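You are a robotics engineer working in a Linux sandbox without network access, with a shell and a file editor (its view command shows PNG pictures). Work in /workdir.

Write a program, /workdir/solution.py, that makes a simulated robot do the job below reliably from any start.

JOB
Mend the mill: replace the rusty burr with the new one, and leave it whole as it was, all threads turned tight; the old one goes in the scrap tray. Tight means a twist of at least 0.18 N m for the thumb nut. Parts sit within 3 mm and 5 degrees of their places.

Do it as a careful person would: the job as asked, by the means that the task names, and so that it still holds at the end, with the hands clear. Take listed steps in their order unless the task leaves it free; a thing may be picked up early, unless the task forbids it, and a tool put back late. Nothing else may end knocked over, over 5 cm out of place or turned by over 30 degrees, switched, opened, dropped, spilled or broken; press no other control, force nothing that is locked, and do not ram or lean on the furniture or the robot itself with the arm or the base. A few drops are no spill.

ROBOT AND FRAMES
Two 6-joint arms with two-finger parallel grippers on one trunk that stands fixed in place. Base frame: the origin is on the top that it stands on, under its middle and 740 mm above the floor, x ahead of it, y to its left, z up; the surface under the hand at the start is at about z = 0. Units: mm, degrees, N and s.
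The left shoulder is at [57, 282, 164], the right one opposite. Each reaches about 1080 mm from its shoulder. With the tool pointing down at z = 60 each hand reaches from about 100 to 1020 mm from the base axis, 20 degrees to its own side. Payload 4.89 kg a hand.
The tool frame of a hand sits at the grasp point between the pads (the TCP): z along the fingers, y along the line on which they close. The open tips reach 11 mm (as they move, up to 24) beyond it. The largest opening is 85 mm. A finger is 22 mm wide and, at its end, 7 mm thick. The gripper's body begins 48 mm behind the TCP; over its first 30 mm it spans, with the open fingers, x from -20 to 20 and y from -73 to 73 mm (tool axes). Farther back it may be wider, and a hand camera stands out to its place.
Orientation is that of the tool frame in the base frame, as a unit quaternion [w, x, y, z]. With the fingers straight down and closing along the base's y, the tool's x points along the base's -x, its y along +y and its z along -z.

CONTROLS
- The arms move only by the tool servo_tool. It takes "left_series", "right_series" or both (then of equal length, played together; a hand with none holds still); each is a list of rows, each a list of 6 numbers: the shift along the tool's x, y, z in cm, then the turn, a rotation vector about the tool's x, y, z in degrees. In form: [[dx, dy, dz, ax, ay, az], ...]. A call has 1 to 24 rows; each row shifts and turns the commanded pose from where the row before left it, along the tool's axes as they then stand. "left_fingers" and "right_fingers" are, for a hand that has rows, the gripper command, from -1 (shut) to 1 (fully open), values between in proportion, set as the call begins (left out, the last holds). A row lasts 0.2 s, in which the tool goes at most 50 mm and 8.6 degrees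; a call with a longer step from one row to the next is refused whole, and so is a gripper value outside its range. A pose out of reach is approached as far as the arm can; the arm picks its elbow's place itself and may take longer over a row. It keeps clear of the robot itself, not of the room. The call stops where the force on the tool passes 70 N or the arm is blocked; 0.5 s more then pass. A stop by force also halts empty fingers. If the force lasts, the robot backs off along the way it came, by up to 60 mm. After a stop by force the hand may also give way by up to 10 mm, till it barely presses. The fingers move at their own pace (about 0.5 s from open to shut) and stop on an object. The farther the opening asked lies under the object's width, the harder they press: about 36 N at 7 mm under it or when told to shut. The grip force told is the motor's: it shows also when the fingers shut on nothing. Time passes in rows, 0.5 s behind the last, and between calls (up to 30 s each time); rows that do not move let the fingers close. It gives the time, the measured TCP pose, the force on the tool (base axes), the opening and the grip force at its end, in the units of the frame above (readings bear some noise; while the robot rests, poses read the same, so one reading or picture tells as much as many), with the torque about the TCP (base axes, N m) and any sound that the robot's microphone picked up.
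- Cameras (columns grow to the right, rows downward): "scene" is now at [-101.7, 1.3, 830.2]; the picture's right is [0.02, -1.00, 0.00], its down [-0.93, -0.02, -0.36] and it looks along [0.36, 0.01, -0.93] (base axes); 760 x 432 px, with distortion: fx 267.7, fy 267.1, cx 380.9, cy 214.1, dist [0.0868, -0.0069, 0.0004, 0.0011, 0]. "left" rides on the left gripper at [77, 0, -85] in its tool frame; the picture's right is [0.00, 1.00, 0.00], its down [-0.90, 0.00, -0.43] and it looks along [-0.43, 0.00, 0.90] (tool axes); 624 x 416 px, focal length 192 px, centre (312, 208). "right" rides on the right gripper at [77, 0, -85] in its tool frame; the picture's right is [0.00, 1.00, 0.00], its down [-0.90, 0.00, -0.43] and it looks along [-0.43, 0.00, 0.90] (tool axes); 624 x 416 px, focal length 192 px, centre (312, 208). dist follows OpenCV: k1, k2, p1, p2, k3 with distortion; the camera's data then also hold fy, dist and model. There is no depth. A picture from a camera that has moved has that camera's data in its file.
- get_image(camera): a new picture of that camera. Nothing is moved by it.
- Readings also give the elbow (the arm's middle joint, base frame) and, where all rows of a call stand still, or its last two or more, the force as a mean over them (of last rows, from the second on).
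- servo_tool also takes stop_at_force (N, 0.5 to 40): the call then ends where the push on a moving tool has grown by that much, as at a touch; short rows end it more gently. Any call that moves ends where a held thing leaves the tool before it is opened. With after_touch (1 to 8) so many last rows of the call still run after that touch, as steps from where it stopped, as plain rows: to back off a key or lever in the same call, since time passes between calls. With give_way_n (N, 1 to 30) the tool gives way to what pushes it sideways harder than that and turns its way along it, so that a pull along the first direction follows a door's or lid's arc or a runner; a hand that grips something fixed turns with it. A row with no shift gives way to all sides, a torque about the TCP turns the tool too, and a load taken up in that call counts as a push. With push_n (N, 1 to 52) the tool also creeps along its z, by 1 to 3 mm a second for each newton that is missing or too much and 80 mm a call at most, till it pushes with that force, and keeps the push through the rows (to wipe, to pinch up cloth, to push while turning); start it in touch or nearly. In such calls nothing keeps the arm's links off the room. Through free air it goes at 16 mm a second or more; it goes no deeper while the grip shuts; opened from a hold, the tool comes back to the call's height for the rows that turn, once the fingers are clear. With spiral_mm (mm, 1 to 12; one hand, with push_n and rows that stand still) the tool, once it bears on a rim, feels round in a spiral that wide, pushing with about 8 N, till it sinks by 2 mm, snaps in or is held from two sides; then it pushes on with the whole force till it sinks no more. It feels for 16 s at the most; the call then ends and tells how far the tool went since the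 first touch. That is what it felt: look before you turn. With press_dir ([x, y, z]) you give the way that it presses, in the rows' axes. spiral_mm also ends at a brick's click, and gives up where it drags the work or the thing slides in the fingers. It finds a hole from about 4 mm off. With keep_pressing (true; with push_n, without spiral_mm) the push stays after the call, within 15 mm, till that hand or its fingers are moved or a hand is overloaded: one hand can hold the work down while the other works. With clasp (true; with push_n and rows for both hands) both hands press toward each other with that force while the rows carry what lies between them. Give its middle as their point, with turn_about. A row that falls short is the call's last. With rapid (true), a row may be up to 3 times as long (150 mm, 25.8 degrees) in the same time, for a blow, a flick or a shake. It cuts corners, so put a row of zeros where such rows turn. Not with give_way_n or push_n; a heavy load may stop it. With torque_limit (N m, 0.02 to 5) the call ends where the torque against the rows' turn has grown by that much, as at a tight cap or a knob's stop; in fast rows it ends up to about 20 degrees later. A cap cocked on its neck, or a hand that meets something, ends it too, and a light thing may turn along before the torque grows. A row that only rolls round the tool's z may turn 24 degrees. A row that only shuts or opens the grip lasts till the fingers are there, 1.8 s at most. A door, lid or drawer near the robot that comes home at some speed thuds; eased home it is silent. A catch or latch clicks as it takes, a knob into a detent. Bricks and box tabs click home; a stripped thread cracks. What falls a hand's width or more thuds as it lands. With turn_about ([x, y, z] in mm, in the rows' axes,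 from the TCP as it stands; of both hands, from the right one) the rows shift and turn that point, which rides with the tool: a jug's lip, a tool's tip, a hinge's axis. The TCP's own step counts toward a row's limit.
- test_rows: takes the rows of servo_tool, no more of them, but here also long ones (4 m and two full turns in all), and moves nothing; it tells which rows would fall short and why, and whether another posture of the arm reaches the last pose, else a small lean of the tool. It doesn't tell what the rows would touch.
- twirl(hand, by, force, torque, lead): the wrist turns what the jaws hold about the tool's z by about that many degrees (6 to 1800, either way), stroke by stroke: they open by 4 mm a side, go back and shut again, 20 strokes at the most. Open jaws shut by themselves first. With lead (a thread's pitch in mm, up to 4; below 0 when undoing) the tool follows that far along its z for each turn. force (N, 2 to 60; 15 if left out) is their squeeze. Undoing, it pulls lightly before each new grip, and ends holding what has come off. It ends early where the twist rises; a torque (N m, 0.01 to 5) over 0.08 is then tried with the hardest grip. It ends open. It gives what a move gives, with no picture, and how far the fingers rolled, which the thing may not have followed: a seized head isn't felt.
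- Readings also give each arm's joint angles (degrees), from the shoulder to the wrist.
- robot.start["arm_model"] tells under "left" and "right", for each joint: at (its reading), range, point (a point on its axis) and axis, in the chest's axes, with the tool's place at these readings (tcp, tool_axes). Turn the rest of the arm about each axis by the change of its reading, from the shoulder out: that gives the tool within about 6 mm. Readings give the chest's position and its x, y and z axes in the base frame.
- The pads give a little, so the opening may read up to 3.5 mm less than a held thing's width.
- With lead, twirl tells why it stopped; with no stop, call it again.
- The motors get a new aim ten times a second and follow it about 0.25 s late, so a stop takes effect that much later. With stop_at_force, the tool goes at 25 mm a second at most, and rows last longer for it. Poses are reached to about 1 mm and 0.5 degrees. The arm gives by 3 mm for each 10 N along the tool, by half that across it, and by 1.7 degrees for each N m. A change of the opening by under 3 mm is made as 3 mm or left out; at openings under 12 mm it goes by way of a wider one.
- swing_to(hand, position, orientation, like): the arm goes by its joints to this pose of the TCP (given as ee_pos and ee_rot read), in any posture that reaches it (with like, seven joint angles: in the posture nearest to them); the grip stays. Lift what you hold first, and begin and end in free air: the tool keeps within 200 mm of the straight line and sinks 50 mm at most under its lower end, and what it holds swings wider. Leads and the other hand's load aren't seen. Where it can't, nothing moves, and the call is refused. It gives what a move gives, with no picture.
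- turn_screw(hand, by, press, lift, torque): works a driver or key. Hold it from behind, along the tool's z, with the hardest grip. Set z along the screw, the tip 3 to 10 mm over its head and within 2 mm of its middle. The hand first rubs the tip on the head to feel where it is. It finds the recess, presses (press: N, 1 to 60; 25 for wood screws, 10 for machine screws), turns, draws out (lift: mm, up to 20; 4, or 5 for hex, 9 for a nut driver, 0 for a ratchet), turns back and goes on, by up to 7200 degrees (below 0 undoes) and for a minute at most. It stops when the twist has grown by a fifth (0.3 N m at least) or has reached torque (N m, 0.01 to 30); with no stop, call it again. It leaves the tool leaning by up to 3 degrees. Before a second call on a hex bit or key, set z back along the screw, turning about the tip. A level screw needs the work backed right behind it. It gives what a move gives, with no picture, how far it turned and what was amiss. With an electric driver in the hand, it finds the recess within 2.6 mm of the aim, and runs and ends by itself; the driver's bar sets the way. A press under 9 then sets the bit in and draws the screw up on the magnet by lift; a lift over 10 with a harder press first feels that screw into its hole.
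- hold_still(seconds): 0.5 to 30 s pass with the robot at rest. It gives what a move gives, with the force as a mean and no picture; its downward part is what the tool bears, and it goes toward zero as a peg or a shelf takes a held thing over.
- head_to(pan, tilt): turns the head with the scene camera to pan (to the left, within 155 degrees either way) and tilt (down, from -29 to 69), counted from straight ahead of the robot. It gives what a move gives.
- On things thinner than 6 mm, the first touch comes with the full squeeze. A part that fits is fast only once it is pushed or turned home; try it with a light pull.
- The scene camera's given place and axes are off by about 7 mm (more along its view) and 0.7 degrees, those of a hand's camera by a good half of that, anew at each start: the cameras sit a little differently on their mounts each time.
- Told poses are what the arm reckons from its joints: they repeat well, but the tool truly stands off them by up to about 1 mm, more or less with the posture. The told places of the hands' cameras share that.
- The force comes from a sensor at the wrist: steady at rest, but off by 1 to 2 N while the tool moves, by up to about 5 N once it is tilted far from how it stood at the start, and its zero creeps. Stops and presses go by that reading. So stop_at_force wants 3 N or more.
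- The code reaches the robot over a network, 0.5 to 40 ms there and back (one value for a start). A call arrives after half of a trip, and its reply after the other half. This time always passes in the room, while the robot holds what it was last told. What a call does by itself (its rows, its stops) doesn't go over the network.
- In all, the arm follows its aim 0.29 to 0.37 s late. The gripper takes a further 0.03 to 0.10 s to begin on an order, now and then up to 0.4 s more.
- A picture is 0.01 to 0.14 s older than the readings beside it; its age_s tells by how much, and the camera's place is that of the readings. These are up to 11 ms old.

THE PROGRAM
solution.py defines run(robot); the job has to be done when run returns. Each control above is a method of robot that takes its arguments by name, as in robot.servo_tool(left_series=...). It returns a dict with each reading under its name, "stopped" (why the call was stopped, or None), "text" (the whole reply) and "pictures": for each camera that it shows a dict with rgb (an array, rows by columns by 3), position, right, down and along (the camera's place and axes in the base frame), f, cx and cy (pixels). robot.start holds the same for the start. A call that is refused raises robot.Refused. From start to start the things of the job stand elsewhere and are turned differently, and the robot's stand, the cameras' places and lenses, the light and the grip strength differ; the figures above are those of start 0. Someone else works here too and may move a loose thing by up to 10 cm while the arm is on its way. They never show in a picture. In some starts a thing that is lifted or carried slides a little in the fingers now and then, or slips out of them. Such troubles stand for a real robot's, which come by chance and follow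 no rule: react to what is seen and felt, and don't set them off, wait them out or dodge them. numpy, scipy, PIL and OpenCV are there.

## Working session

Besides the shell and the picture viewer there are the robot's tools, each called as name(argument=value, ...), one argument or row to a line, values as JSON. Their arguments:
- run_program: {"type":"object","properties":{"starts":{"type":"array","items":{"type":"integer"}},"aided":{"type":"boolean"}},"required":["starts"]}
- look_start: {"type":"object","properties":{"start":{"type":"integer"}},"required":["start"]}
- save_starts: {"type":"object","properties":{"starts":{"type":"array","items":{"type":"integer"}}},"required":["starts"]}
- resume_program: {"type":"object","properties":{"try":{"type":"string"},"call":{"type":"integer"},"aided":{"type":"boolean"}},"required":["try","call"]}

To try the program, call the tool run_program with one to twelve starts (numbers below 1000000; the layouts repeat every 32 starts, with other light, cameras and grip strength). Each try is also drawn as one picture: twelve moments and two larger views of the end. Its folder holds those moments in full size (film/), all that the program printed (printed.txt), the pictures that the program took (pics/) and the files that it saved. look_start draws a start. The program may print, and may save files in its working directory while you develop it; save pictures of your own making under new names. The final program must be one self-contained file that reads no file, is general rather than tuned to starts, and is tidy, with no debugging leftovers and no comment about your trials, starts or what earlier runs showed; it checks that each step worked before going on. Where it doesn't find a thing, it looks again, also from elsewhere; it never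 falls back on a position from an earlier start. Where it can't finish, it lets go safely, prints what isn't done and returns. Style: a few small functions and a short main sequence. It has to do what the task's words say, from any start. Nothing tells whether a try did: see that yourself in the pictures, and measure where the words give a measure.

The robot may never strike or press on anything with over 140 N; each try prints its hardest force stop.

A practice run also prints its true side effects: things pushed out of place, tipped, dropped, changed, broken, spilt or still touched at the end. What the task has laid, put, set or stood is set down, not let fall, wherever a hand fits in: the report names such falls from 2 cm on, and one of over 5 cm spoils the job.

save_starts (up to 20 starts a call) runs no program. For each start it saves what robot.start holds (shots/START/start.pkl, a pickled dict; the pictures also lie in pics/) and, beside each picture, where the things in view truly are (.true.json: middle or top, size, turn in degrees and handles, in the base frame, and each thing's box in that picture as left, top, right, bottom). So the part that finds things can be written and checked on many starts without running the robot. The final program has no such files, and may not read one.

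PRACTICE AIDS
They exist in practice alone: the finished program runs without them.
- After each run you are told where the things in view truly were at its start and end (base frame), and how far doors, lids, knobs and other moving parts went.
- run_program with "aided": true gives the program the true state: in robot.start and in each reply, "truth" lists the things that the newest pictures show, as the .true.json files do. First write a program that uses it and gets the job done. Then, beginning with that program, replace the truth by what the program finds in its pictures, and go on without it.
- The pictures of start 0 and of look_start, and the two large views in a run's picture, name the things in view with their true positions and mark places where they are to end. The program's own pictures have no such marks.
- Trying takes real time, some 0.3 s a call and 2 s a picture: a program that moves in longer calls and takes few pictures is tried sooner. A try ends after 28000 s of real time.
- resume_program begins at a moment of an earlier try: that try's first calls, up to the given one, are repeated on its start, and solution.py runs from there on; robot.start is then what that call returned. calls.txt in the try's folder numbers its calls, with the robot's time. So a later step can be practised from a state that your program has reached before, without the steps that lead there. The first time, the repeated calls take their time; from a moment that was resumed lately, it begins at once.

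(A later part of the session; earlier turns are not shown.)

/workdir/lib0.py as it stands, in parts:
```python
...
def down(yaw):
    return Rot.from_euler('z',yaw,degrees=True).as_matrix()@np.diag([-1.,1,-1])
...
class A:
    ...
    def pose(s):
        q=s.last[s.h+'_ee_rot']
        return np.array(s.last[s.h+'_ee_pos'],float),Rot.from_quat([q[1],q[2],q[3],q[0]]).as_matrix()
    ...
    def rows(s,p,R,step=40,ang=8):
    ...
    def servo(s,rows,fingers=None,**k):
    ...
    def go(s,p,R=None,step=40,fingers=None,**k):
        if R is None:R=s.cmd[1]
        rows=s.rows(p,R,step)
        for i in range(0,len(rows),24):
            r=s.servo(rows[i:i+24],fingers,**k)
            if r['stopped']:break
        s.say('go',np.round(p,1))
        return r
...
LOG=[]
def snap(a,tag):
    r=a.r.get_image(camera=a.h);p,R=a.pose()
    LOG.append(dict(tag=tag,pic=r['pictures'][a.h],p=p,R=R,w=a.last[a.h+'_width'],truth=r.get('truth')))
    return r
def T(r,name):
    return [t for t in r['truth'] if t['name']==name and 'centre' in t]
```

```bash
cd /workdir; cat dump.py; python dump.py | head -80; cat mont.py
```

```text
import json,pickle,os
for s in range(32):
    if not os.path.exists(f'shots/{s}'): continue
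    T={}
    for c in ['scene','left','right']:
        d=json.load(open(f'shots/{s}/pics/000_{c}.true.json'))
        for t in d['things']:
            if 'centre' in t: T[t['name']]=t
    st=pickle.load(open(f'shots/{s}/start.pkl','rb'))
    f=lambda n: (f"{T[n]['centre'][0]:4.0f},{T[n]['centre'][1]:4.0f},{T[n]['yaw']:4.0f}" if n in T else '      -       ')
    print(f'{s:2d}','mill',f('mill body'),'crk',T['mill crank']['yaw'] if 'mill crank' in T else None,'new',f('new burr'),'tray',f('scrap tray'),'leaf',f('leaflet'),'L',[round(x) for x in st['left_ee_pos']],'R',[round(x) for x in st['right_ee_pos']], T['mill body']['size'],T['new burr']['size'])
 0 mill  190,  32, -86 crk -86.0 new  260,-162, -71 tray  214, 309, -82 leaf  431, 154, -89 L [385, 278, 371] R [388, -16, 429] [190.0, 120.0, 115.0] [46.0, 46.0, 22.0]
 1 mill  120,  52, -91 crk -91.0 new  262,-221, -94 tray  247, 276,-105 leaf  507,  80, -85 L [397, 511, 352] R [388, -11, 432] [190.0, 120.0, 115.0] [46.0, 46.0, 22.0]
 2 mill  237,  72, -81 crk -81.0 new  257,-125,-105 tray  219, 310, -87 leaf  477, 166,-103 L [372, 421, 375] R [388, -15, 391] [190.0, 120.0, 115.0] [46.0, 46.0, 22.0]
 3 mill  210,  70,-139 crk -139.0 new  255,-170, -67 tray  265, 308, -72 leaf  524, 202, -74 L [357, 432, 332] R [386, 39, 432] [190.0, 120.0, 115.0] [46.0, 46.0, 22.0]
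 4 mill  210,  41, -76 crk -76.0 new  232,-178,-113 tray  259, 241, 178 leaf  468, 158, -83 L [352, 318, 366] R [382, -68, 423] [190.0, 120.0, 115.0] [46.0, 46.0, 22.0]
 5 mill  189,  51,-114 crk -114.0 new  215,-133, -89 tray  214, 286, -64 leaf  482,  79,-108 L [353, 317, 430] R [388, -22, 433] [190.0, 120.0, 115.0] [46.0, 46.0, 22.0]
 6 mill  202, 131, -90 crk -90.0 new  193, -76, -92 tray  257, 336,  85 leaf  444, 200, -90 L [398, 469, 404] R [382, 68, 434] [190.0, 120.0, 115.0] [46.0, 46.0, 22.0]
 7 mill  152,  44,-104 crk -104.0 new  276,-167, -85 tray  228, 319, -58 leaf  469, 111, -97 L [367, 424, 388] R [388, 7, 380] [190.0, 120.0, 115.0] [46.0, 46.0, 22.0]
 8 mill  272, 157, -91 crk -91.0 new  202,-129,-103 tray       -        leaf  491, 116, -96 L [405, 588, 397] R [386, 35, 416] [190.0, 120.0, 115.0] [46.0, 46.0, 22.0]
 9 mill  182,  84,-116 crk -116.0 new  231,-142,-100 tray  207, 295,-112 leaf  446,  75, -96 L [393, 514, 339] R [382, 67, 413] [190.0, 120.0, 115.0] [46.0, 46.0, 22.0]
10 mill  184,  81, -78 crk -78.0 new  225,-129,-115 tray  232, 285, -83 leaf  435, -21, -98 L [395, 475, 355] R [388, 6, 433] [190.0, 120.0, 115.0] [46.0, 46.0, 22.0]
11 mill  170,  30,-108 crk -108.0 new  141,-170,-110 tray  169, 251, -89 leaf  440,  85, -79 L [308, 237, 384] R [513, -282, 168] [190.0, 120.0, 115.0] [46.0, 46.0, 22.0]
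12 mill  268,  43, -81 crk -81.0 new  285,-165, -93 tray  251, 299,-108 leaf  503, 160,-104 L [403, 251, 375] R [378, -87, 329] [190.0, 120.0, 115.0] [46.0, 46.0, 22.0]
13 mill  170,  39, -73 crk -73.0 new  208,-198, -74 tray  189, 244, -71 leaf  445, 142, -72 L [338, 333, 415] R [381, -76, 512] [190.0, 120.0, 115.0] [46.0, 46.0, 22.0]
14 mill  258,  77, -84 crk -84.0 new  237,-152,-117 tray       -        leaf  479,  30, -89 L [358, 311, 432] R [388, 3, 411] [190.0, 120.0, 115.0] [46.0, 46.0, 22.0]
15 mill  274,  66, -94 crk -94.0 new  233,-152, -72 tray       -        leaf       -        L [402, 392, 417] R [387, -28, 383] [190.0, 120.0, 115.0] [46.0, 46.0, 22.0]
16 mill  169, 148,-109 crk -109.0 new  227,-122, -74 tray  229, 366, -76 leaf  499, 138, -83 L [393, 515, 353] R [381, 75, 395] [190.0, 120.0, 115.0] [46.0, 46.0, 22.0]
17 mill  223,  47, -79 crk -79.0 new  283,-177,-112 tray       -        leaf  495,  30, -99 L [370, 297, 337] R [382, -70, 348] [190.0, 120.0, 115.0] [46.0, 46.0, 22.0]
18 mill  208,   7, -65 crk -65.0 new  282,-211, -73 tray  288, 236,-110 leaf  498, 114, -86 L [406, 246, 416] R [362, -142, 363] [190.0, 120.0, 115.0] [46.0, 46.0, 22.0]
19 mill  181, 202,-106 crk -106.0 new  190, -38, -84 tray  239, 403, -78 leaf  424, 177, -93 L [215, 323, 413] R [388, 13, 432] [190.0, 120.0, 115.0] [46.0, 46.0, 22.0]
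20 mill  138,  86, -82 crk -82.0 new  199,-154,-110 tray  207, 303,-108 leaf  420,  42, -89 L [347, 524, 334] R [388, 10, 432] [190.0, 120.0, 115.0] [46.0, 46.0, 22.0]
21 mill  140,  88, -77 crk -77.0 new  197,-124,-109 tray       -        leaf  387, -12, -91 L [384, 514, 388] R [385, 52, 383] [190.0, 120.0, 115.0] [46.0, 46.0, 22.0]
22 mill  175,  51, -76 crk -76.0 new  202,-154,-115 tray  245, 276,-102 leaf  474,  17, -83 L [360, 309, 377] R [385, -51, 405] [190.0, 120.0, 115.0] [46.0, 46.0, 22.0]
23 mill  250,  30,-101 crk -101.0 new  196,-198,-100 tray  192, 250, -81 leaf  456, -18, -93 L [407, 244, 354] R [371, -116, 354] [190.0, 120.0, 115.0] [46.0, 46.0, 22.0]
24 mill  169,  30, -94 crk -94.0 new  266,-175, -56 tray  266, 222, -93 leaf  493,  44, -84 L [373, 293, 354] R [377, -95, 353] [190.0, 120.0, 115.0] [46.0, 46.0, 22.0]
25 mill  214, 100,-107 crk -107.0 new  286, -82,-107 tray       -        leaf  486,  85, -87 L [401, 618, 416] R [388, 24, 429] [190.0, 120.0, 115.0] [46.0, 46.0, 22.0]
26 mill  213,  59, -88 crk -88.0 new  213,-164,-111 tray  222, 303, -76 leaf  460,  95, -84 L [373, 419, 347] R [389, -3, 426] [190.0, 120.0, 115.0] [46.0, 46.0, 22.0]
27 mill  149,  51, -93 crk -93.0 new  270,-161, -76 tray  248, 234,  -2 leaf  480,  97,-104 L [401, 393, 385] R [388, -8, 432] [190.0, 120.0, 115.0] [46.0, 46.0, 22.0]
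28 mill  132,  38, -96 crk -96.0 new  184,-141, -76 tray       -        leaf       -        L [378, 288, 424] R [386, -48, 398] [190.0, 120.0, 115.0] [46.0, 46.0, 22.0]
29 mill  241, 102, -99 crk -99.0 new  189,-120, -88 tray  271, 318, -81 leaf  500, 166, -92 L [404, 506, 353] R [385, 48, 432] [190.0, 120.0, 115.0] [46.0, 46.0, 22.0]
30 mill  179,  52,-106 crk -106.0 new  241,-172, -71 tray  235, 299, -76 leaf  477,  58, -70 L [359, 311, 394] R [388, -20, 432] [190.0, 120.0, 115.0] [46.0, 46.0, 22.0]
31 mill  184,  95, -81 crk -81.0 new  231, -99, -98 tray       -        leaf  510, 151, -84 L [364, 536, 425] R [386, 47, 432] [190.0, 120.0, 115.0] [46.0, 46.0, 22.0]
import sys
from PIL import Image
def mont(files,out,cols=2,scale=1.5,crop=None):
    ims=[Image.open(f).convert('RGB') for f in files]
    if crop: ims=[i.crop(crop) for i in ims]
    ims=[i.resize((int(i.width*scale),int(i.height*scale)),Image.LANCZOS) for i in ims]
    w=max(i.width for i in ims);h=max(i.height for i in ims)
    W=Image.new('RGB',(cols*w,((len(ims)+cols-1)//cols)*h))
    for k,im in enumerate(ims): W.paste(im,((k%cols)*w,(k//cols)*h))
    W.save(out)
if __name__=='__main__':
    out,cols,scale=sys.argv[1:4]
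    crop=None;fs=sys.argv[4:]
    if ',' in fs[0]: crop=tuple(map(int,fs[0].split(',')));fs=fs[1:]
    mont(fs,out,int(cols),float(scale),crop)
```

View /workdir/start0/pics/000_scene.png

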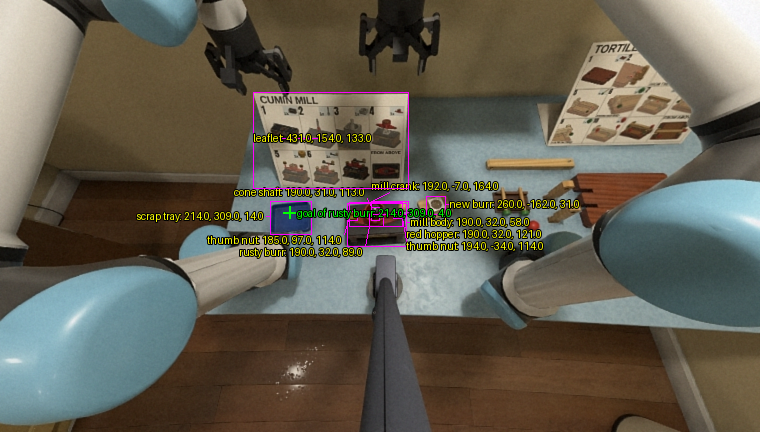

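```bash
cd /workdir; ls runs/017_start1 runs/017_start1/pics; python - <<'E'
import pickle,json
st=pickle.load(open('shots/1/start.pkl','rb'))
print(st.keys())
print(json.dumps(st['arm_model'],default=str)[:3000])
print(st['text'][:1500])
E
```

```text
runs/017_start1:
calls.txt
film
film.png
log.pkl
pics
printed.txt
solution.py

runs/017_start1/pics:
000_left.json
000_left.png
000_right.json
000_right.png
000_scene.json
000_scene.png
004_right.json
004_right.png
008_right.json
008_right.png
011_right.json
011_right.png
015_right.json
015_right.png
018_right.json
018_right.png
022_right.json
022_right.png
032_right.json
032_right.png
036_right.json
036_right.png
dict_keys(['stopped', 'text', 't', 'left_ee_pos', 'left_ee_rot', 'left_force', 'left_moment', 'left_width', 'left_grip_force', 'left_joint angles', 'left_elbow', 'right_ee_pos', 'right_ee_rot', 'right_force', 'right_moment', 'right_width', 'right_grip_force', 'right_joint angles', 'right_elbow', 'chest position', 'chest axes', 'head pan, tilt', 'pictures', 'arm_model'])
{"left": {"at": [-37.7, -23.23, 0.01, 107.43, 84.24, 89.96, -37.71], "range": [[-170.0, 170.0], [-95.0, 112.0], [0.0, 0.0], [2.0, 164.0], [-66.0, 273.0], [-170.0, 170.0], [-175.0, 175.0]], "point": [[60.0, 420.0, 0.0], [144.4, 310.8, 0.0], [144.4, 310.8, 0.0], [-68.3, 312.0, 390.6], [240.2, 550.5, 430.2], [317.9, 450.0, 430.2], [397.1, 511.1, 330.3]], "axis": [[0.0, 0.0, -1.0], [-0.6115, 0.7912, 0.0], [0.0, 0.0, 0.0], [-0.6115, 0.7912, 0.0], [0.6115, -0.7912, 0.0], [0.7912, 0.6115, 0.0007], [-0.001, 0.0001, 1.0]], "slides": [false, false, false, false, false, false, false], "tcp": [397.3, 511.1, 188.2], "tool_axes": [[-1.0, 0.0001, -0.001], [0.0001, 1.0, -0.0001], [0.001, -0.0001, -1.0]]}, "right": {"at": [36.45, 3.3, 0.0, 74.03, 77.24, 90.01, 36.42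], "range": [[-170.0, 170.0], [-95.0, 112.0], [0.0, 0.0], [2.0, 164.0], [-66.0, 273.0], [-170.0, 170.0], [-175.0, 175.0]], "point": [[60.0, -420.0, 0.0], [-22.0, -309.0, 0.0], [-22.0, -309.0, 0.0], [75.5, -399.8, 424.3], [383.2, -172.6, 510.3], [307.7, -70.5, 510.3], [388.0, -11.2, 410.2]], "axis": [[0.0, 0.0, 1.0], [-0.5941, 0.8044, 0.0], [0.0, 0.0, 0.0], [-0.5941, 0.8044, 0.0], [0.5941, -0.8044, 0.0], [-0.8044, -0.5941, 0.0015], [-0.0011, -0.001, -1.0]], "slides": [false, false, false, false, false, false, false], "tcp": [387.9, -11.3, 268.1], "tool_axes": [[-1.0, -0.0005, 0.0011], [-0.0005, 1.0, -0.001], [-0.0011, -0.001, -1.0]]}}
t: 0.0
left_ee_pos: [397.2, 511.1, 352.1]
left_ee_rot: [0.001, 0.0, 1.0, 0.0]
left_force: [-0.2, 0.1, 0.0]
left_moment: [-0.02, -0.03, 0.0]
left_width: 85.2
left_grip_force: 0.1
left_joint angles: [-37.7, -23.2, 0.0, 107.4, 84.2, 90.0, -37.7]
left_elbow: [-68.1, 311.9, 554.9]
right_ee_pos: [387.9, -11.3, 432.1]
right_ee_rot: [-0.001, 0.0, 1.0, -0.001]
right_force: [-0.1, 0.0, 0.0]
right_moment: [0.01, -0.02, 0.0]
right_width: 85.2
right_grip_force: 0.0
right_joint angles: [36.4, 3.3, 0.0, 74.0, 77.2, 90.0, 36.4]
right_elbow: [76.1, -400.1, 588.1]
chest position: [-0.1, 0.1, 164.0]
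chest axes: [[1.0, 0.0, 0.0], [0.0, 1.0, 0.0], [0.0, 0.0, 1.0]]
head pan, tilt: [12.3, 60.3]
```

```bash
cd /workdir; python mont.py /tmp/m1.png 3 1.0 runs/017_start1/pics/{004,008,011,015,018,022,032,036}_right.png runs/017_start1/pics/000_scene.png; python mont.py /tmp/m2.png 3 1.0 runs/017_start3/pics/0{0[1-9],[1-9]*}_right.png runs/017_start3/pics/000_scene.png
```

```text
(no output)
```

View /tmp/m1.png

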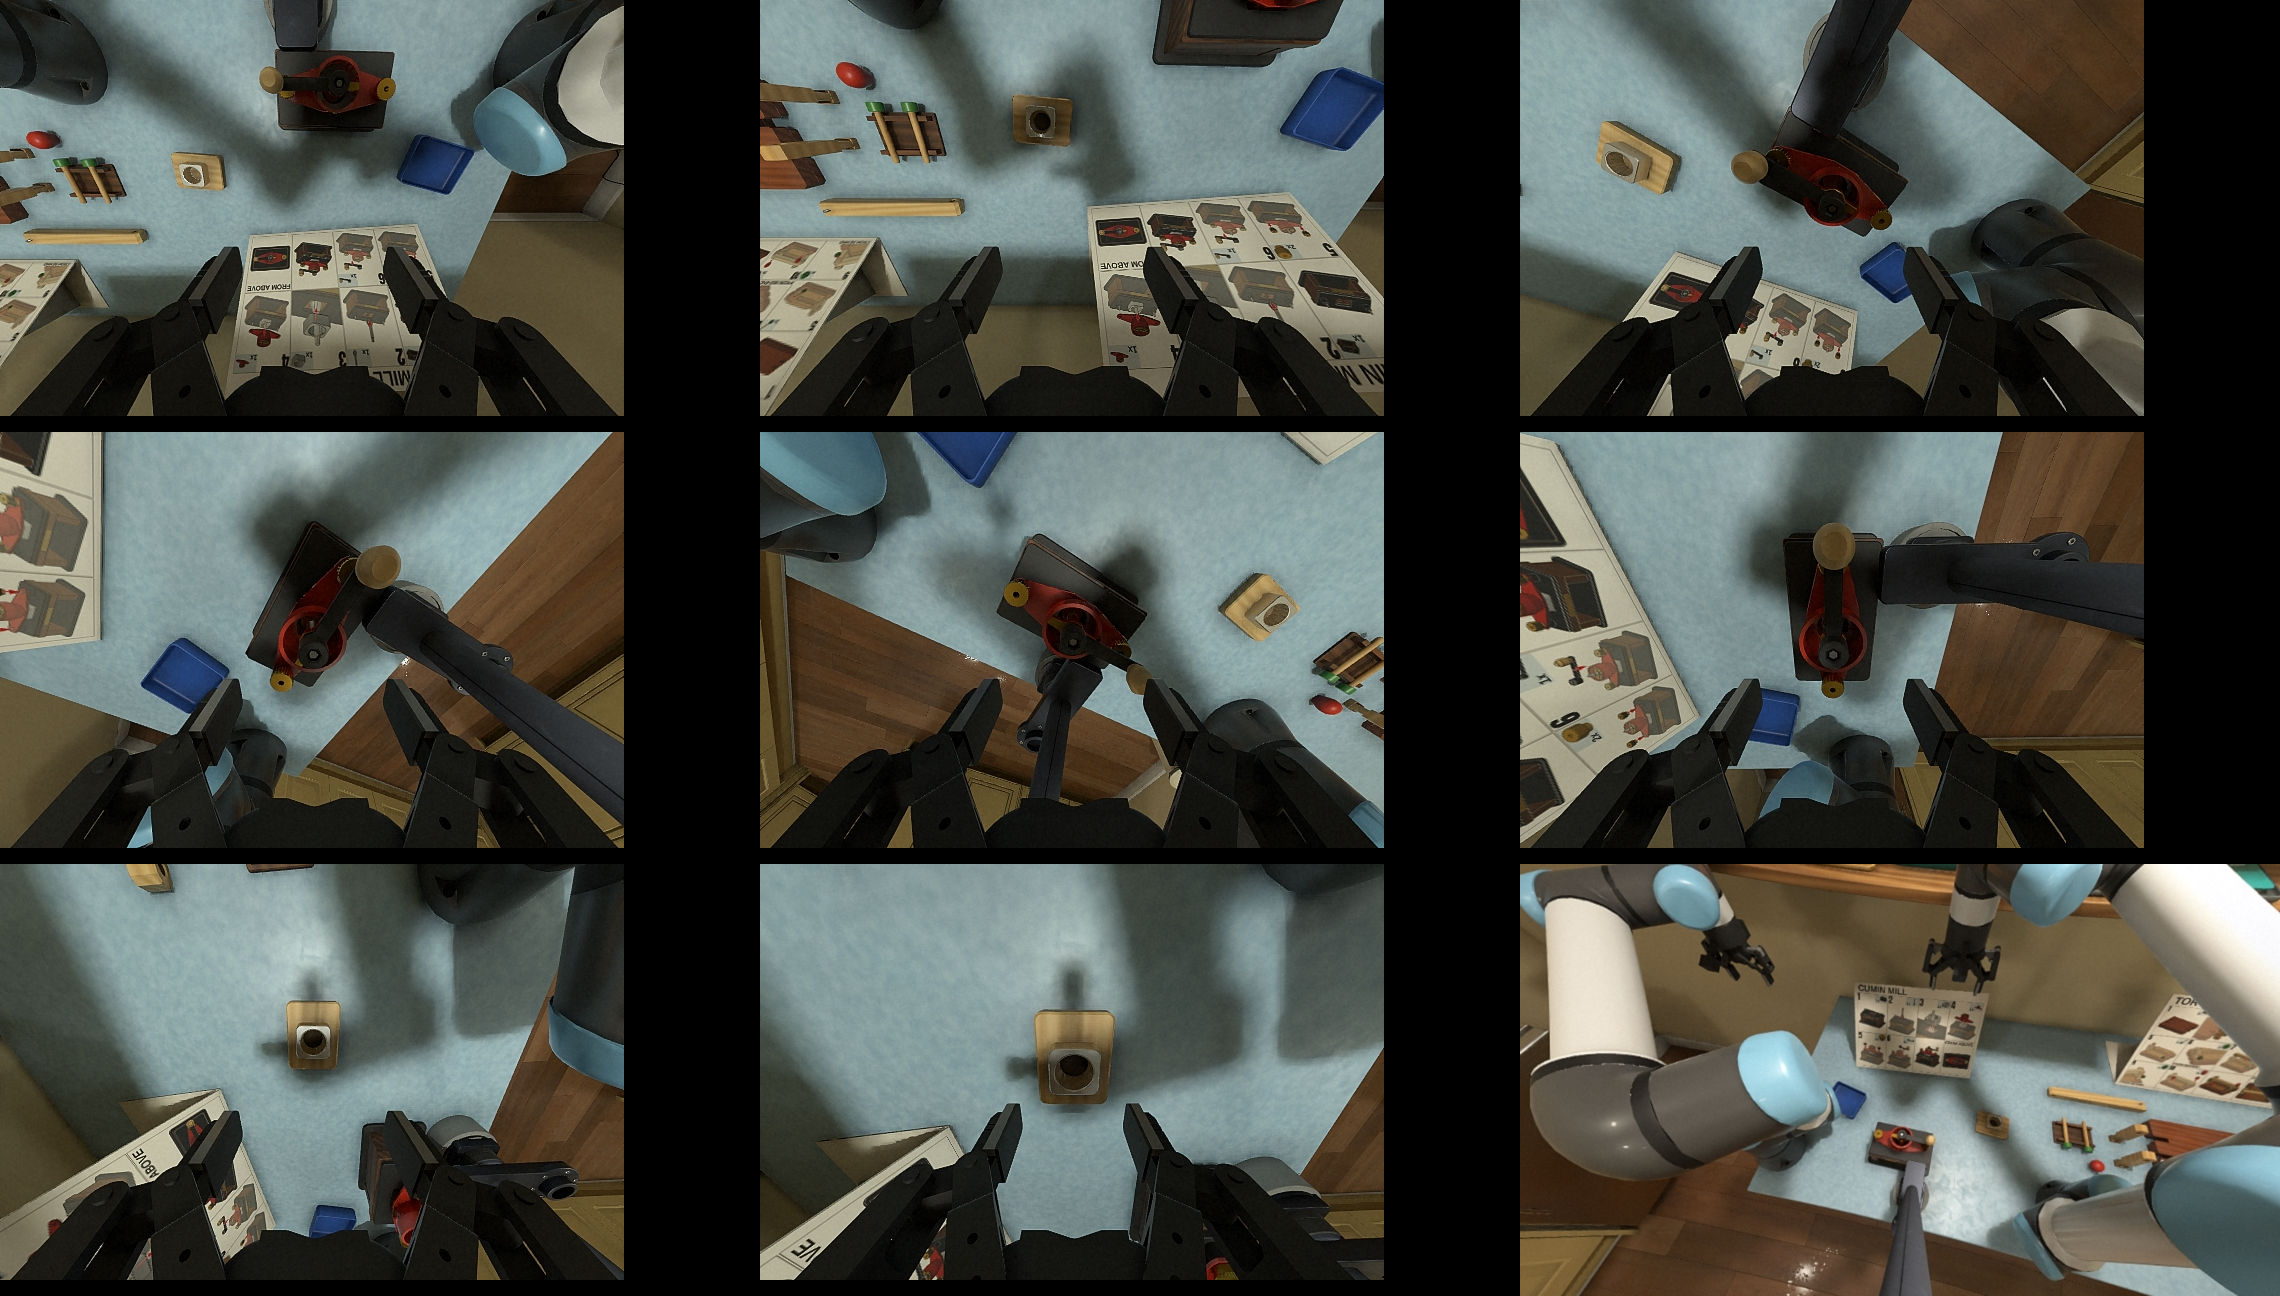

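View /tmp/m2.png

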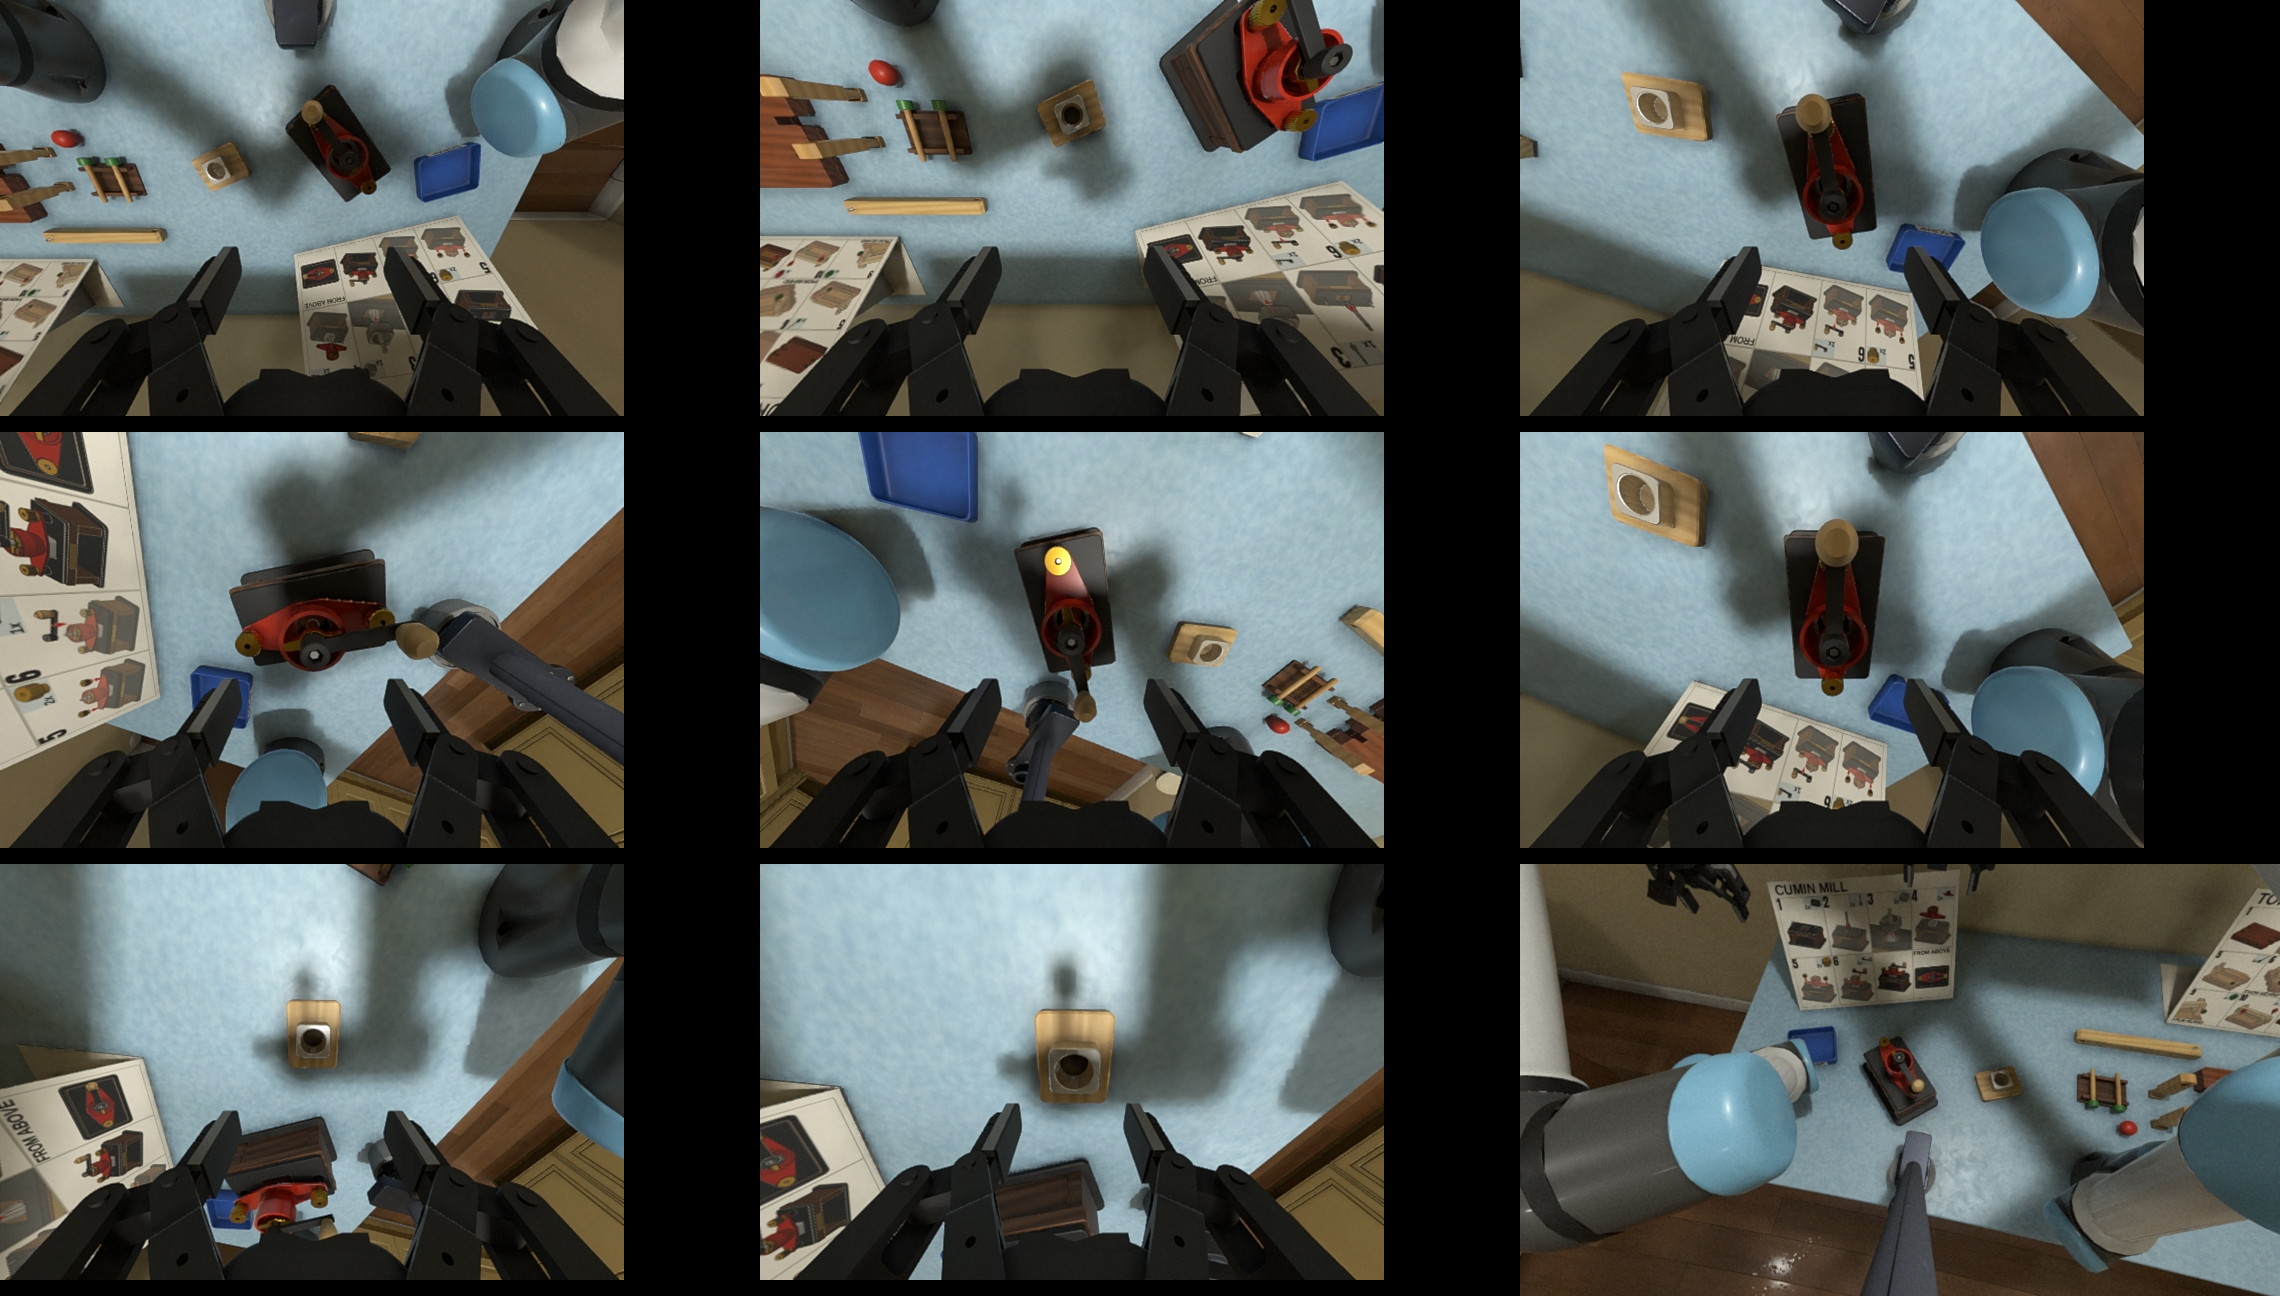

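```bash
cd /workdir; cat > e2.py <<'E'
A.say=lambda s,*a:None
def run(robot):
    a=A(robot,'right');l=A(robot,'left')
    p=a.pose()[0]
    a.go([min(p[0],290),p[1],max(p[2],300)],down(0))
    a.go([230,-20,340])
    p=l.pose()[0]
    l.go([min(p[0],300),p[1],max(p[2],400)],down(0))
    r=l.go([230,235,620]);r=l.servo(Z)
    print('L',r['left_ee_pos'],r['left_joint angles'],r['stopped'],'reach' in r['text'])
    a.go([230,40,340]);a.servo(Z);r=snap(a,'over')
    m=T(r,'mill body')[0];C=np.array(m['centre'][:2]);psi=m['yaw'];th=psi+180;u=np.array([np.cos(np.radians(psi)),np.sin(np.radians(psi))])
    tray=T(r,'scrap tray');nb=T(r,'new burr')[0]
    a.go([*C,240],down(th));a.servo(Z)
    def test(name,way):
        keep=a.cmd;rows=[]
        for p,R in way:
            rows+=a.rows(p,R,step=150,ang=30);a.cmd=(np.array(p,float),R)
        a.cmd=keep
        r=robot.test_rows(right_series=rows)
        if 'every row' not in r['text']:print('X',name,len(rows),r['text'][:170].replace('right hand would fall short: ',''))
    for k,N in enumerate((C+66*u,C-66*u)):
        test('nut+%d'%k,[([*N,230],down(th)),([*N,136],down(th)),([*N,136],down(210))])
        test('nut-%d'%k,[([*N,230],down(th)),([*N,136],down(th)),([*N,136],down(0)),([*N,136],down(-80))])
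    test('burr',[([*C,114],down(th))])
    if tray:
        t=tray[0]['centre'][:2]
        for y in (0,45,90,135,180):
            test('tray%d'%y,[([*t,230],down(y)),([*t,40],down(y))])
    y=(nb['yaw']-45)%90+45
    test('new',[([*nb['centre'][:2],230],down(y)),([*nb['centre'][:2],57],down(y))])
    pickle.dump(LOG,open('log.pkl','wb'))
E
cat lib0.py e2.py > solution.py
```

```text
(no output)
```

run_program(
  starts=[1,11,13,16,19,23,28,6],
  aided=true,
)

```text
start 1: the program ran to its end; ended at 13 s after 21 calls; force stops 0; side effects: none; picture: runs/018_start1/film.png
truly, at the start (base frame, mm): mill body middle [120.0, 52.0, 58.0], turned -91.0 degrees; new burr middle [262.0, -221.0, 31.0], turned -94.0 degrees; cone shaft middle [120.0, 51.0, 113.0], turned -91.0 degrees; red hopper middle [120.0, 52.0, 121.0], turned -91.0 degrees; mill crank middle [119.0, 13.0, 164.0], turned -91.0 degrees; thumb nut middle [121.0, 118.0, 114.0], turned -91.0 degrees; thumb nut middle [119.0, -14.0, 114.0], turned -91.0 degrees; rusty burr middle [120.0, 52.0, 89.0], turned -91.0 degrees; scrap tray top [247.0, 276.0, 4.0], turned -105.0 degrees; teal lunch box middle [600.0, 40.0, 609.0], turned -90.0 degrees; bamboo tray middle [600.0, 360.0, 585.0], turned 0.0 degrees; grey drying tray middle [600.0, -280.0, 589.0], turned 0.0 degrees; leaflet middle [507.0, 80.0, 133.0], turned -85.0 degrees; lunch box lid middle [600.0, -365.0, 598.0], turned 0.0 degrees; scrap tray middle [247.0, 276.0, 14.0], turned -105.0 degrees
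truly, at the end (base frame, mm): mill body middle [120.0, 52.0, 58.0], turned -91.0 degrees; new burr middle [262.0, -221.0, 31.0], turned -94.0 degrees; cone shaft middle [120.0, 51.0, 113.0], turned -91.0 degrees; red hopper middle [120.0, 52.0, 121.0], turned -91.0 degrees; mill crank middle [119.0, 13.0, 164.0], turned -91.0 degrees; thumb nut middle [121.0, 118.0, 114.0], turned -91.0 degrees; thumb nut middle [119.0, -14.0, 114.0], turned -91.0 degrees; rusty burr middle [120.0, 52.0, 89.0], turned -91.0 degrees; scrap tray top [247.0, 276.0, 4.0], turned -105.0 degrees; scrap tray middle [247.0, 276.0, 14.0], turned -105.0 degrees; maple block middle [262.0, -221.0, 10.0], turned -94.0 degrees; bamboo tray middle [600.0, 360.0, 585.0], turned 0.0 degrees; leaflet middle [507.0, 80.0, 133.0], turned -85.0 degrees; teal lunch box middle [600.0, 40.0, 609.0], turned -90.0 degrees
L [230.2, 235.1, 619.4] [15.1, -19.7, 0.0, 60.4, 40.7, 89.9, 15.1] None False

start 11: the program ran to its end; ended at 13 s after 21 calls; force stops 0; side effects: none; picture: runs/018_start11/film.png
truly, at the start (base frame, mm): mill body middle [170.0, 30.0, 58.0], turned -108.0 degrees; new burr middle [141.0, -170.0, 31.0], turned -110.0 degrees; cone shaft middle [170.0, 30.0, 113.0], turned -108.0 degrees; red hopper middle [170.0, 30.0, 121.0], turned -108.0 degrees; mill crank middle [158.0, -7.0, 164.0], turned -108.0 degrees; thumb nut middle [191.0, 93.0, 114.0], turned -108.0 degrees; thumb nut middle [149.0, -33.0, 114.0], turned -108.0 degrees; rusty burr middle [170.0, 30.0, 89.0], turned -108.0 degrees; scrap tray top [169.0, 251.0, 4.0], turned -89.0 degrees; press lever middle [375.0, -541.0, 19.0], turned -90.0 degrees; leaflet middle [440.0, 85.0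, 133.0], turned -79.0 degrees; hinge pin middle [232.0, -437.0, 21.0], turned -90.0 degrees; pin rest middle [235.0, -465.0, 11.0], turned -90.0 degrees; hinge pin middle [232.0, -493.0, 21.0], turned -90.0 degrees; scrap tray middle [169.0, 251.0, 14.0], turned -89.0 degrees; grey drying tray middle [550.0, -280.0, 589.0], turned 0.0 degrees
truly, at the end (base frame, mm): mill body middle [170.0, 30.0, 58.0], turned -108.0 degrees; new burr middle [141.0, -170.0, 31.0], turned -110.0 degrees; cone shaft middle [170.0, 30.0, 113.0], turned -108.0 degrees; red hopper middle [170.0, 30.0, 121.0], turned -108.0 degrees; mill crank middle [158.0, -7.0, 164.0], turned -108.0 degrees; thumb nut middle [191.0, 93.0, 114.0], turned -108.0 degrees; thumb nut middle [149.0, -33.0, 114.0], turned -108.0 degrees; rusty burr middle [170.0, 30.0, 89.0], turned -108.0 degrees; scrap tray top [169.0, 251.0, 4.0], turned -89.0 degrees; maple block middle [141.0, -170.0, 10.0], turned -110.0 degrees; leaflet middle [440.0, 85.0, 133.0], turned -79.0 degrees; scrap tray middle [169.0, 251.0, 14.0], turned -89.0 degrees
L [230.2, 234.8, 620.4] [15.2, -19.5, 0.0, 60.0, 40.4, 90.0, 15.2] None False
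X tray0 5 row 4, 5 (row 4: the arm would meet the other arm; short by 6.0 mm and 0.0 degrees; no clear posture reaches the last pose from here; it does
X tray45 4 row 4 (row 4: the arm would meet the other arm; short by 97.0 mm and 0.0 degrees; another posture of the arm reaches the last pose)
X tray90 4 row 3, 4 (row 3: the arm would meet the other arm; short by 27.0 mm and 0.0 degrees; no clear posture reaches the last pose from here; it doe

start 13: the program ran to its end; ended at 13 s after 21 calls; force stops 0; side effects: none; picture: runs/018_start13/film.png
truly, at the start (base frame, mm): mill body middle [170.0, 39.0, 58.0], turned -73.0 degrees; new burr middle [208.0, -198.0, 31.0], turned -74.0 degrees; cone shaft middle [170.0, 39.0, 113.0], turned -73.0 degrees; red hopper middle [170.0, 39.0, 121.0], turned -73.0 degrees; mill crank middle [182.0, 2.0, 164.0], turned -73.0 degrees; thumb nut middle [151.0, 102.0, 114.0], turned -73.0 degrees; thumb nut middle [190.0, -24.0, 114.0], turned -73.0 degrees; rusty burr middle [170.0, 39.0, 89.0], turned -73.0 degrees; scrap tray top [189.0, 244.0, 4.0], turned -71.0 degrees; grey drying tray middle [550.0, -280.0, 589.0], turned 0.0 degrees; lunch box lid middle [550.0, -365.0, 598.0], turned 0.0 degrees; leaflet middle [445.0, 142.0, 133.0], turned -72.0 degrees; scrap tray middle [189.0, 244.0, 14.0], turned -71.0 degrees
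truly, at the end (base frame, mm): mill body middle [170.0, 39.0, 58.0], turned -73.0 degrees; new burr middle [208.0, -198.0, 31.0], turned -74.0 degrees; cone shaft middle [170.0, 39.0, 113.0], turned -73.0 degrees; red hopper middle [170.0, 39.0, 121.0], turned -73.0 degrees; mill crank middle [182.0, 2.0, 164.0], turned -73.0 degrees; thumb nut middle [151.0, 102.0, 114.0], turned -73.0 degrees; thumb nut middle [190.0, -24.0, 114.0], turned -73.0 degrees; rusty burr middle [170.0, 39.0, 89.0], turned -73.0 degrees; scrap tray top [189.0, 244.0, 4.0], turned -71.0 degrees; scrap tray middle [189.0, 244.0, 14.0], turned -71.0 degrees; leaflet middle [445.0, 142.0, 133.0], turned -72.0 degrees; maple block middle [208.0, -198.0, 10.0], turned -74.0 degrees
L [229.8, 234.9, 620.3] [15.3, -19.7, 0.0, 60.3, 40.7, 90.0, 15.4] None False
X tray0 6 row 6 (row 6: the arm would meet the other arm; short by 53.0 mm and 0.0 degrees; no clear posture reaches the last pose from here; it does w

start 16: the program ran to its end; ended at 13 s after 16 calls; force stops 0; side effects: none; picture: runs/018_start16/film.png
truly, at the start (base frame, mm): mill body middle [169.0, 148.0, 58.0], turned -109.0 degrees; new burr middle [227.0, -122.0, 31.0], turned -74.0 degrees; cone shaft middle [169.0, 148.0, 113.0], turned -109.0 degrees; red hopper middle [169.0, 148.0, 121.0], turned -109.0 degrees; mill crank middle [157.0, 111.0, 164.0], turned -109.0 degrees; thumb nut middle [190.0, 211.0, 114.0], turned -109.0 degrees; thumb nut middle [148.0, 86.0, 114.0], turned -109.0 degrees; rusty burr middle [169.0, 148.0, 89.0], turned -109.0 degrees; scrap tray top [229.0, 366.0, 4.0], turned -76.0 degrees; leaflet middle [499.0, 138.0, 133.0], turned -83.0 degrees; scrap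 tray middle [229.0, 366.0, 14.0], turned -76.0 degrees
truly, at the end (base frame, mm): mill body middle [169.0, 148.0, 58.0], turned -109.0 degrees; new burr middle [227.0, -122.0, 31.0], turned -74.0 degrees; cone shaft middle [169.0, 148.0, 113.0], turned -109.0 degrees; red hopper middle [169.0, 148.0, 121.0], turned -109.0 degrees; mill crank middle [157.0, 111.0, 164.0], turned -109.0 degrees; thumb nut middle [190.0, 211.0, 114.0], turned -109.0 degrees; thumb nut middle [148.0, 86.0, 114.0], turned -109.0 degrees; rusty burr middle [169.0, 148.0, 89.0], turned -109.0 degrees; scrap tray top [229.0, 366.0, 4.0], turned -76.0 degrees; scrap tray middle [229.0, 366.0, 14.0], turned -76.0 degrees; leaflet middle [499.0, 138.0, 133.0], turned -83.0 degrees; maple block middle [227.0, -122.0, 10.0], turned -74.0 degrees
L [228.9, 234.6, 620.1] [15.3, -19.7, 0.0, 60.3, 40.6, 90.0, 15.3] None False

start 19: the program ran to its end; ended at 12 s after 16 calls; force stops 0; side effects: none; picture: runs/018_start19/film.png
truly, at the start (base frame, mm): mill body middle [181.0, 202.0, 58.0], turned -106.0 degrees; new burr middle [190.0, -38.0, 31.0], turned -84.0 degrees; cone shaft middle [181.0, 202.0, 113.0], turned -106.0 degrees; red hopper middle [181.0, 202.0, 121.0], turned -106.0 degrees; mill crank middle [171.0, 165.0, 164.0], turned -106.0 degrees; thumb nut middle [199.0, 266.0, 114.0], turned -106.0 degrees; thumb nut middle [164.0, 139.0, 114.0], turned -106.0 degrees; rusty burr middle [181.0, 202.0, 89.0], turned -106.0 degrees; scrap tray top [239.0, 403.0, 4.0], turned -78.0 degrees; leaflet middle [424.0, 177.0, 133.0], turned -93.0 degrees; scrap tray middle [239.0, 403.0, 14.0], turned -78.0 degrees
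truly, at the end (base frame, mm): mill body middle [181.0, 202.0, 58.0], turned -106.0 degrees; new burr middle [190.0, -38.0, 31.0], turned -84.0 degrees; cone shaft middle [181.0, 202.0, 113.0], turned -106.0 degrees; red hopper middle [181.0, 202.0, 121.0], turned -106.0 degrees; mill crank middle [171.0, 165.0, 164.0], turned -106.0 degrees; thumb nut middle [199.0, 266.0, 114.0], turned -106.0 degrees; thumb nut middle [164.0, 139.0, 114.0], turned -106.0 degrees; rusty burr middle [181.0, 202.0, 89.0], turned -106.0 degrees; scrap tray top [239.0, 403.0, 4.0], turned -78.0 degrees; leaflet middle [424.0, 177.0, 133.0], turned -93.0 degrees; scrap tray middle [239.0, 403.0, 14.0], turned -78.0 degrees; maple block middle [190.0, -38.0, 10.0], turned -84.0 degrees
L [230.7, 235.1, 619.8] [15.1, -19.6, 0.0, 60.3, 40.7, 90.0, 15.1] None False

start 23: the program ran to its end; ended at 12 s after 21 calls; force stops 0; side effects: none; picture: runs/018_start23/film.png
truly, at the start (base frame, mm): mill body middle [250.0, 30.0, 58.0], turned -101.0 degrees; new burr middle [196.0, -198.0, 31.0], turned -100.0 degrees; cone shaft middle [250.0, 29.0, 113.0], turned -101.0 degrees; red hopper middle [250.0, 30.0, 121.0], turned -101.0 degrees; mill crank middle [243.0, -9.0, 164.0], turned -101.0 degrees; thumb nut middle [263.0, 94.0, 114.0], turned -101.0 degrees; thumb nut middle [237.0, -35.0, 114.0], turned -101.0 degrees; rusty burr middle [250.0, 30.0, 89.0], turned -101.0 degrees; scrap tray top [192.0, 250.0, 4.0], turned -81.0 degrees; leaflet middle [456.0, -18.0, 133.0], turned -93.0 degrees; grey drying tray middle [600.0, -280.0, 589.0], turned 0.0 degrees; maple block middle [196.0, -198.0, 10.0], turned -100.0 degrees; scrap tray middle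 [192.0, 250.0, 14.0], turned -81.0 degrees
truly, at the end (base frame, mm): mill body middle [250.0, 30.0, 58.0], turned -101.0 degrees; new burr middle [196.0, -198.0, 31.0], turned -100.0 degrees; cone shaft middle [250.0, 29.0, 113.0], turned -101.0 degrees; red hopper middle [250.0, 30.0, 121.0], turned -101.0 degrees; mill crank middle [243.0, -9.0, 164.0], turned -101.0 degrees; thumb nut middle [263.0, 94.0, 114.0], turned -101.0 degrees; thumb nut middle [237.0, -35.0, 114.0], turned -101.0 degrees; rusty burr middle [250.0, 30.0, 89.0], turned -101.0 degrees; scrap tray top [192.0, 250.0, 4.0], turned -81.0 degrees; leaflet middle [456.0, -18.0, 133.0], turned -93.0 degrees; scrap tray middle [192.0, 250.0, 14.0], turned -81.0 degrees; maple block middle [196.0, -198.0, 10.0], turned -100.0 degrees
L [229.9, 234.5, 620.0] [15.2, -19.6, 0.0, 60.2, 40.6, 89.9, 15.2] None False
X tray0 5 row 5 (row 5: the arm would meet the other arm; short by 52.0 mm and 0.0 degrees; no clear posture reaches the last pose from here; it does w

start 28: the program ran to its end; ended at 12 s after 21 calls; force stops 0; side effects: none; picture: runs/018_start28/film.png
truly, at the start (base frame, mm): mill body middle [132.0, 38.0, 58.0], turned -96.0 degrees; new burr middle [184.0, -141.0, 31.0], turned -76.0 degrees; cone shaft middle [132.0, 37.0, 113.0], turned -96.0 degrees; red hopper middle [132.0, 38.0, 121.0], turned -96.0 degrees; mill crank middle [128.0, -1.0, 164.0], turned -96.0 degrees; thumb nut middle [139.0, 103.0, 114.0], turned -96.0 degrees; thumb nut middle [125.0, -28.0, 114.0], turned -96.0 degrees; rusty burr middle [132.0, 38.0, 89.0], turned -96.0 degrees; scrap tray top [256.0, 259.0, 4.0], turned -74.0 degrees; foil burrito middle [555.0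, 295.0, 602.0], turned 0.0 degrees; foil burrito middle [555.0, 370.0, 602.0], turned 0.0 degrees; bamboo tray middle [600.0, 410.0, 585.0], turned 0.0 degrees; long divider middle [600.0, -152.0, 607.0], turned 0.0 degrees; teal lunch box middle [600.0, 90.0, 609.0], turned -90.0 degrees; orange spoon middle [600.0, -196.0, 590.0], turned 0.0 degrees; grey drying tray middle [600.0, -230.0, 589.0], turned 0.0 degrees
truly, at the end (base frame, mm): mill body middle [132.0, 38.0, 58.0], turned -96.0 degrees; new burr middle [184.0, -141.0, 31.0], turned -76.0 degrees; cone shaft middle [132.0, 37.0, 113.0], turned -96.0 degrees; red hopper middle [132.0, 38.0, 121.0], turned -96.0 degrees; mill crank middle [128.0, -1.0, 164.0], turned -96.0 degrees; thumb nut middle [139.0, 103.0, 114.0], turned -96.0 degrees; thumb nut middle [125.0, -28.0, 114.0], turned -96.0 degrees; rusty burr middle [132.0, 38.0, 89.0], turned -96.0 degrees; scrap tray top [256.0, 259.0, 4.0], turned -74.0 degrees; maple block middle [184.0, -141.0, 10.0], turned -76.0 degrees; foil burrito middle [555.0, 295.0, 602.0], turned 0.0 degrees; scrap tray middle [256.0, 259.0, 14.0], turned -74.0 degrees; foil burrito middle [555.0, 370.0, 602.0], turned 0.0 degrees; leaflet middle [474.0, 109.0, 133.0], turned -100.0 degrees; teal lunch box middle [600.0, 90.0, 609.0], turned -90.0 degrees; bamboo tray middle [600.0, 410.0, 585.0], turned 0.0 degrees
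L [229.1, 235.3, 619.5] [15.2, -19.8, 0.0, 60.4, 40.7, 90.0, 15.1] None False

start 6: the program ran to its end; ended at 13 s after 21 calls; force stops 0; side effects: none; picture: runs/018_start6/film.png
truly, at the start (base frame, mm): mill body middle [202.0, 131.0, 58.0], turned -90.0 degrees; new burr middle [193.0, -76.0, 31.0], turned -92.0 degrees; cone shaft middle [202.0, 131.0, 113.0], turned -90.0 degrees; red hopper middle [202.0, 131.0, 121.0], turned -90.0 degrees; mill crank middle [202.0, 92.0, 164.0], turned -90.0 degrees; thumb nut middle [202.0, 197.0, 114.0], turned -90.0 degrees; thumb nut middle [202.0, 65.0, 114.0], turned -90.0 degrees; rusty burr middle [202.0, 131.0, 89.0], turned -90.0 degrees; scrap tray top [257.0, 336.0, 4.0], turned 85.0 degrees; leaflet middle [444.0, 200.0, 133.0], turned -90.0 degrees; scrap tray middle [257.0, 336.0, 14.0], turned 85.0 degrees
truly, at the end (base frame, mm): mill body middle [202.0, 131.0, 58.0], turned -90.0 degrees; new burr middle [193.0, -76.0, 31.0], turned -92.0 degrees; cone shaft middle [202.0, 131.0, 113.0], turned -90.0 degrees; red hopper middle [202.0, 131.0, 121.0], turned -90.0 degrees; mill crank middle [202.0, 92.0, 164.0], turned -90.0 degrees; thumb nut middle [202.0, 197.0, 114.0], turned -90.0 degrees; thumb nut middle [202.0, 65.0, 114.0], turned -90.0 degrees; rusty burr middle [202.0, 131.0, 89.0], turned -90.0 degrees; scrap tray top [257.0, 336.0, 4.0], turned 85.0 degrees; leaflet middle [444.0, 200.0, 133.0], turned -90.0 degrees; maple block middle [193.0, -76.0, 10.0], turned -92.0 degrees; scrap tray middle [257.0, 336.0, 14.0], turned 85.0 degrees
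L [229.9, 234.9, 619.2] [15.2, -19.7, 0.0, 60.4, 40.7, 89.9, 15.2] None False
```

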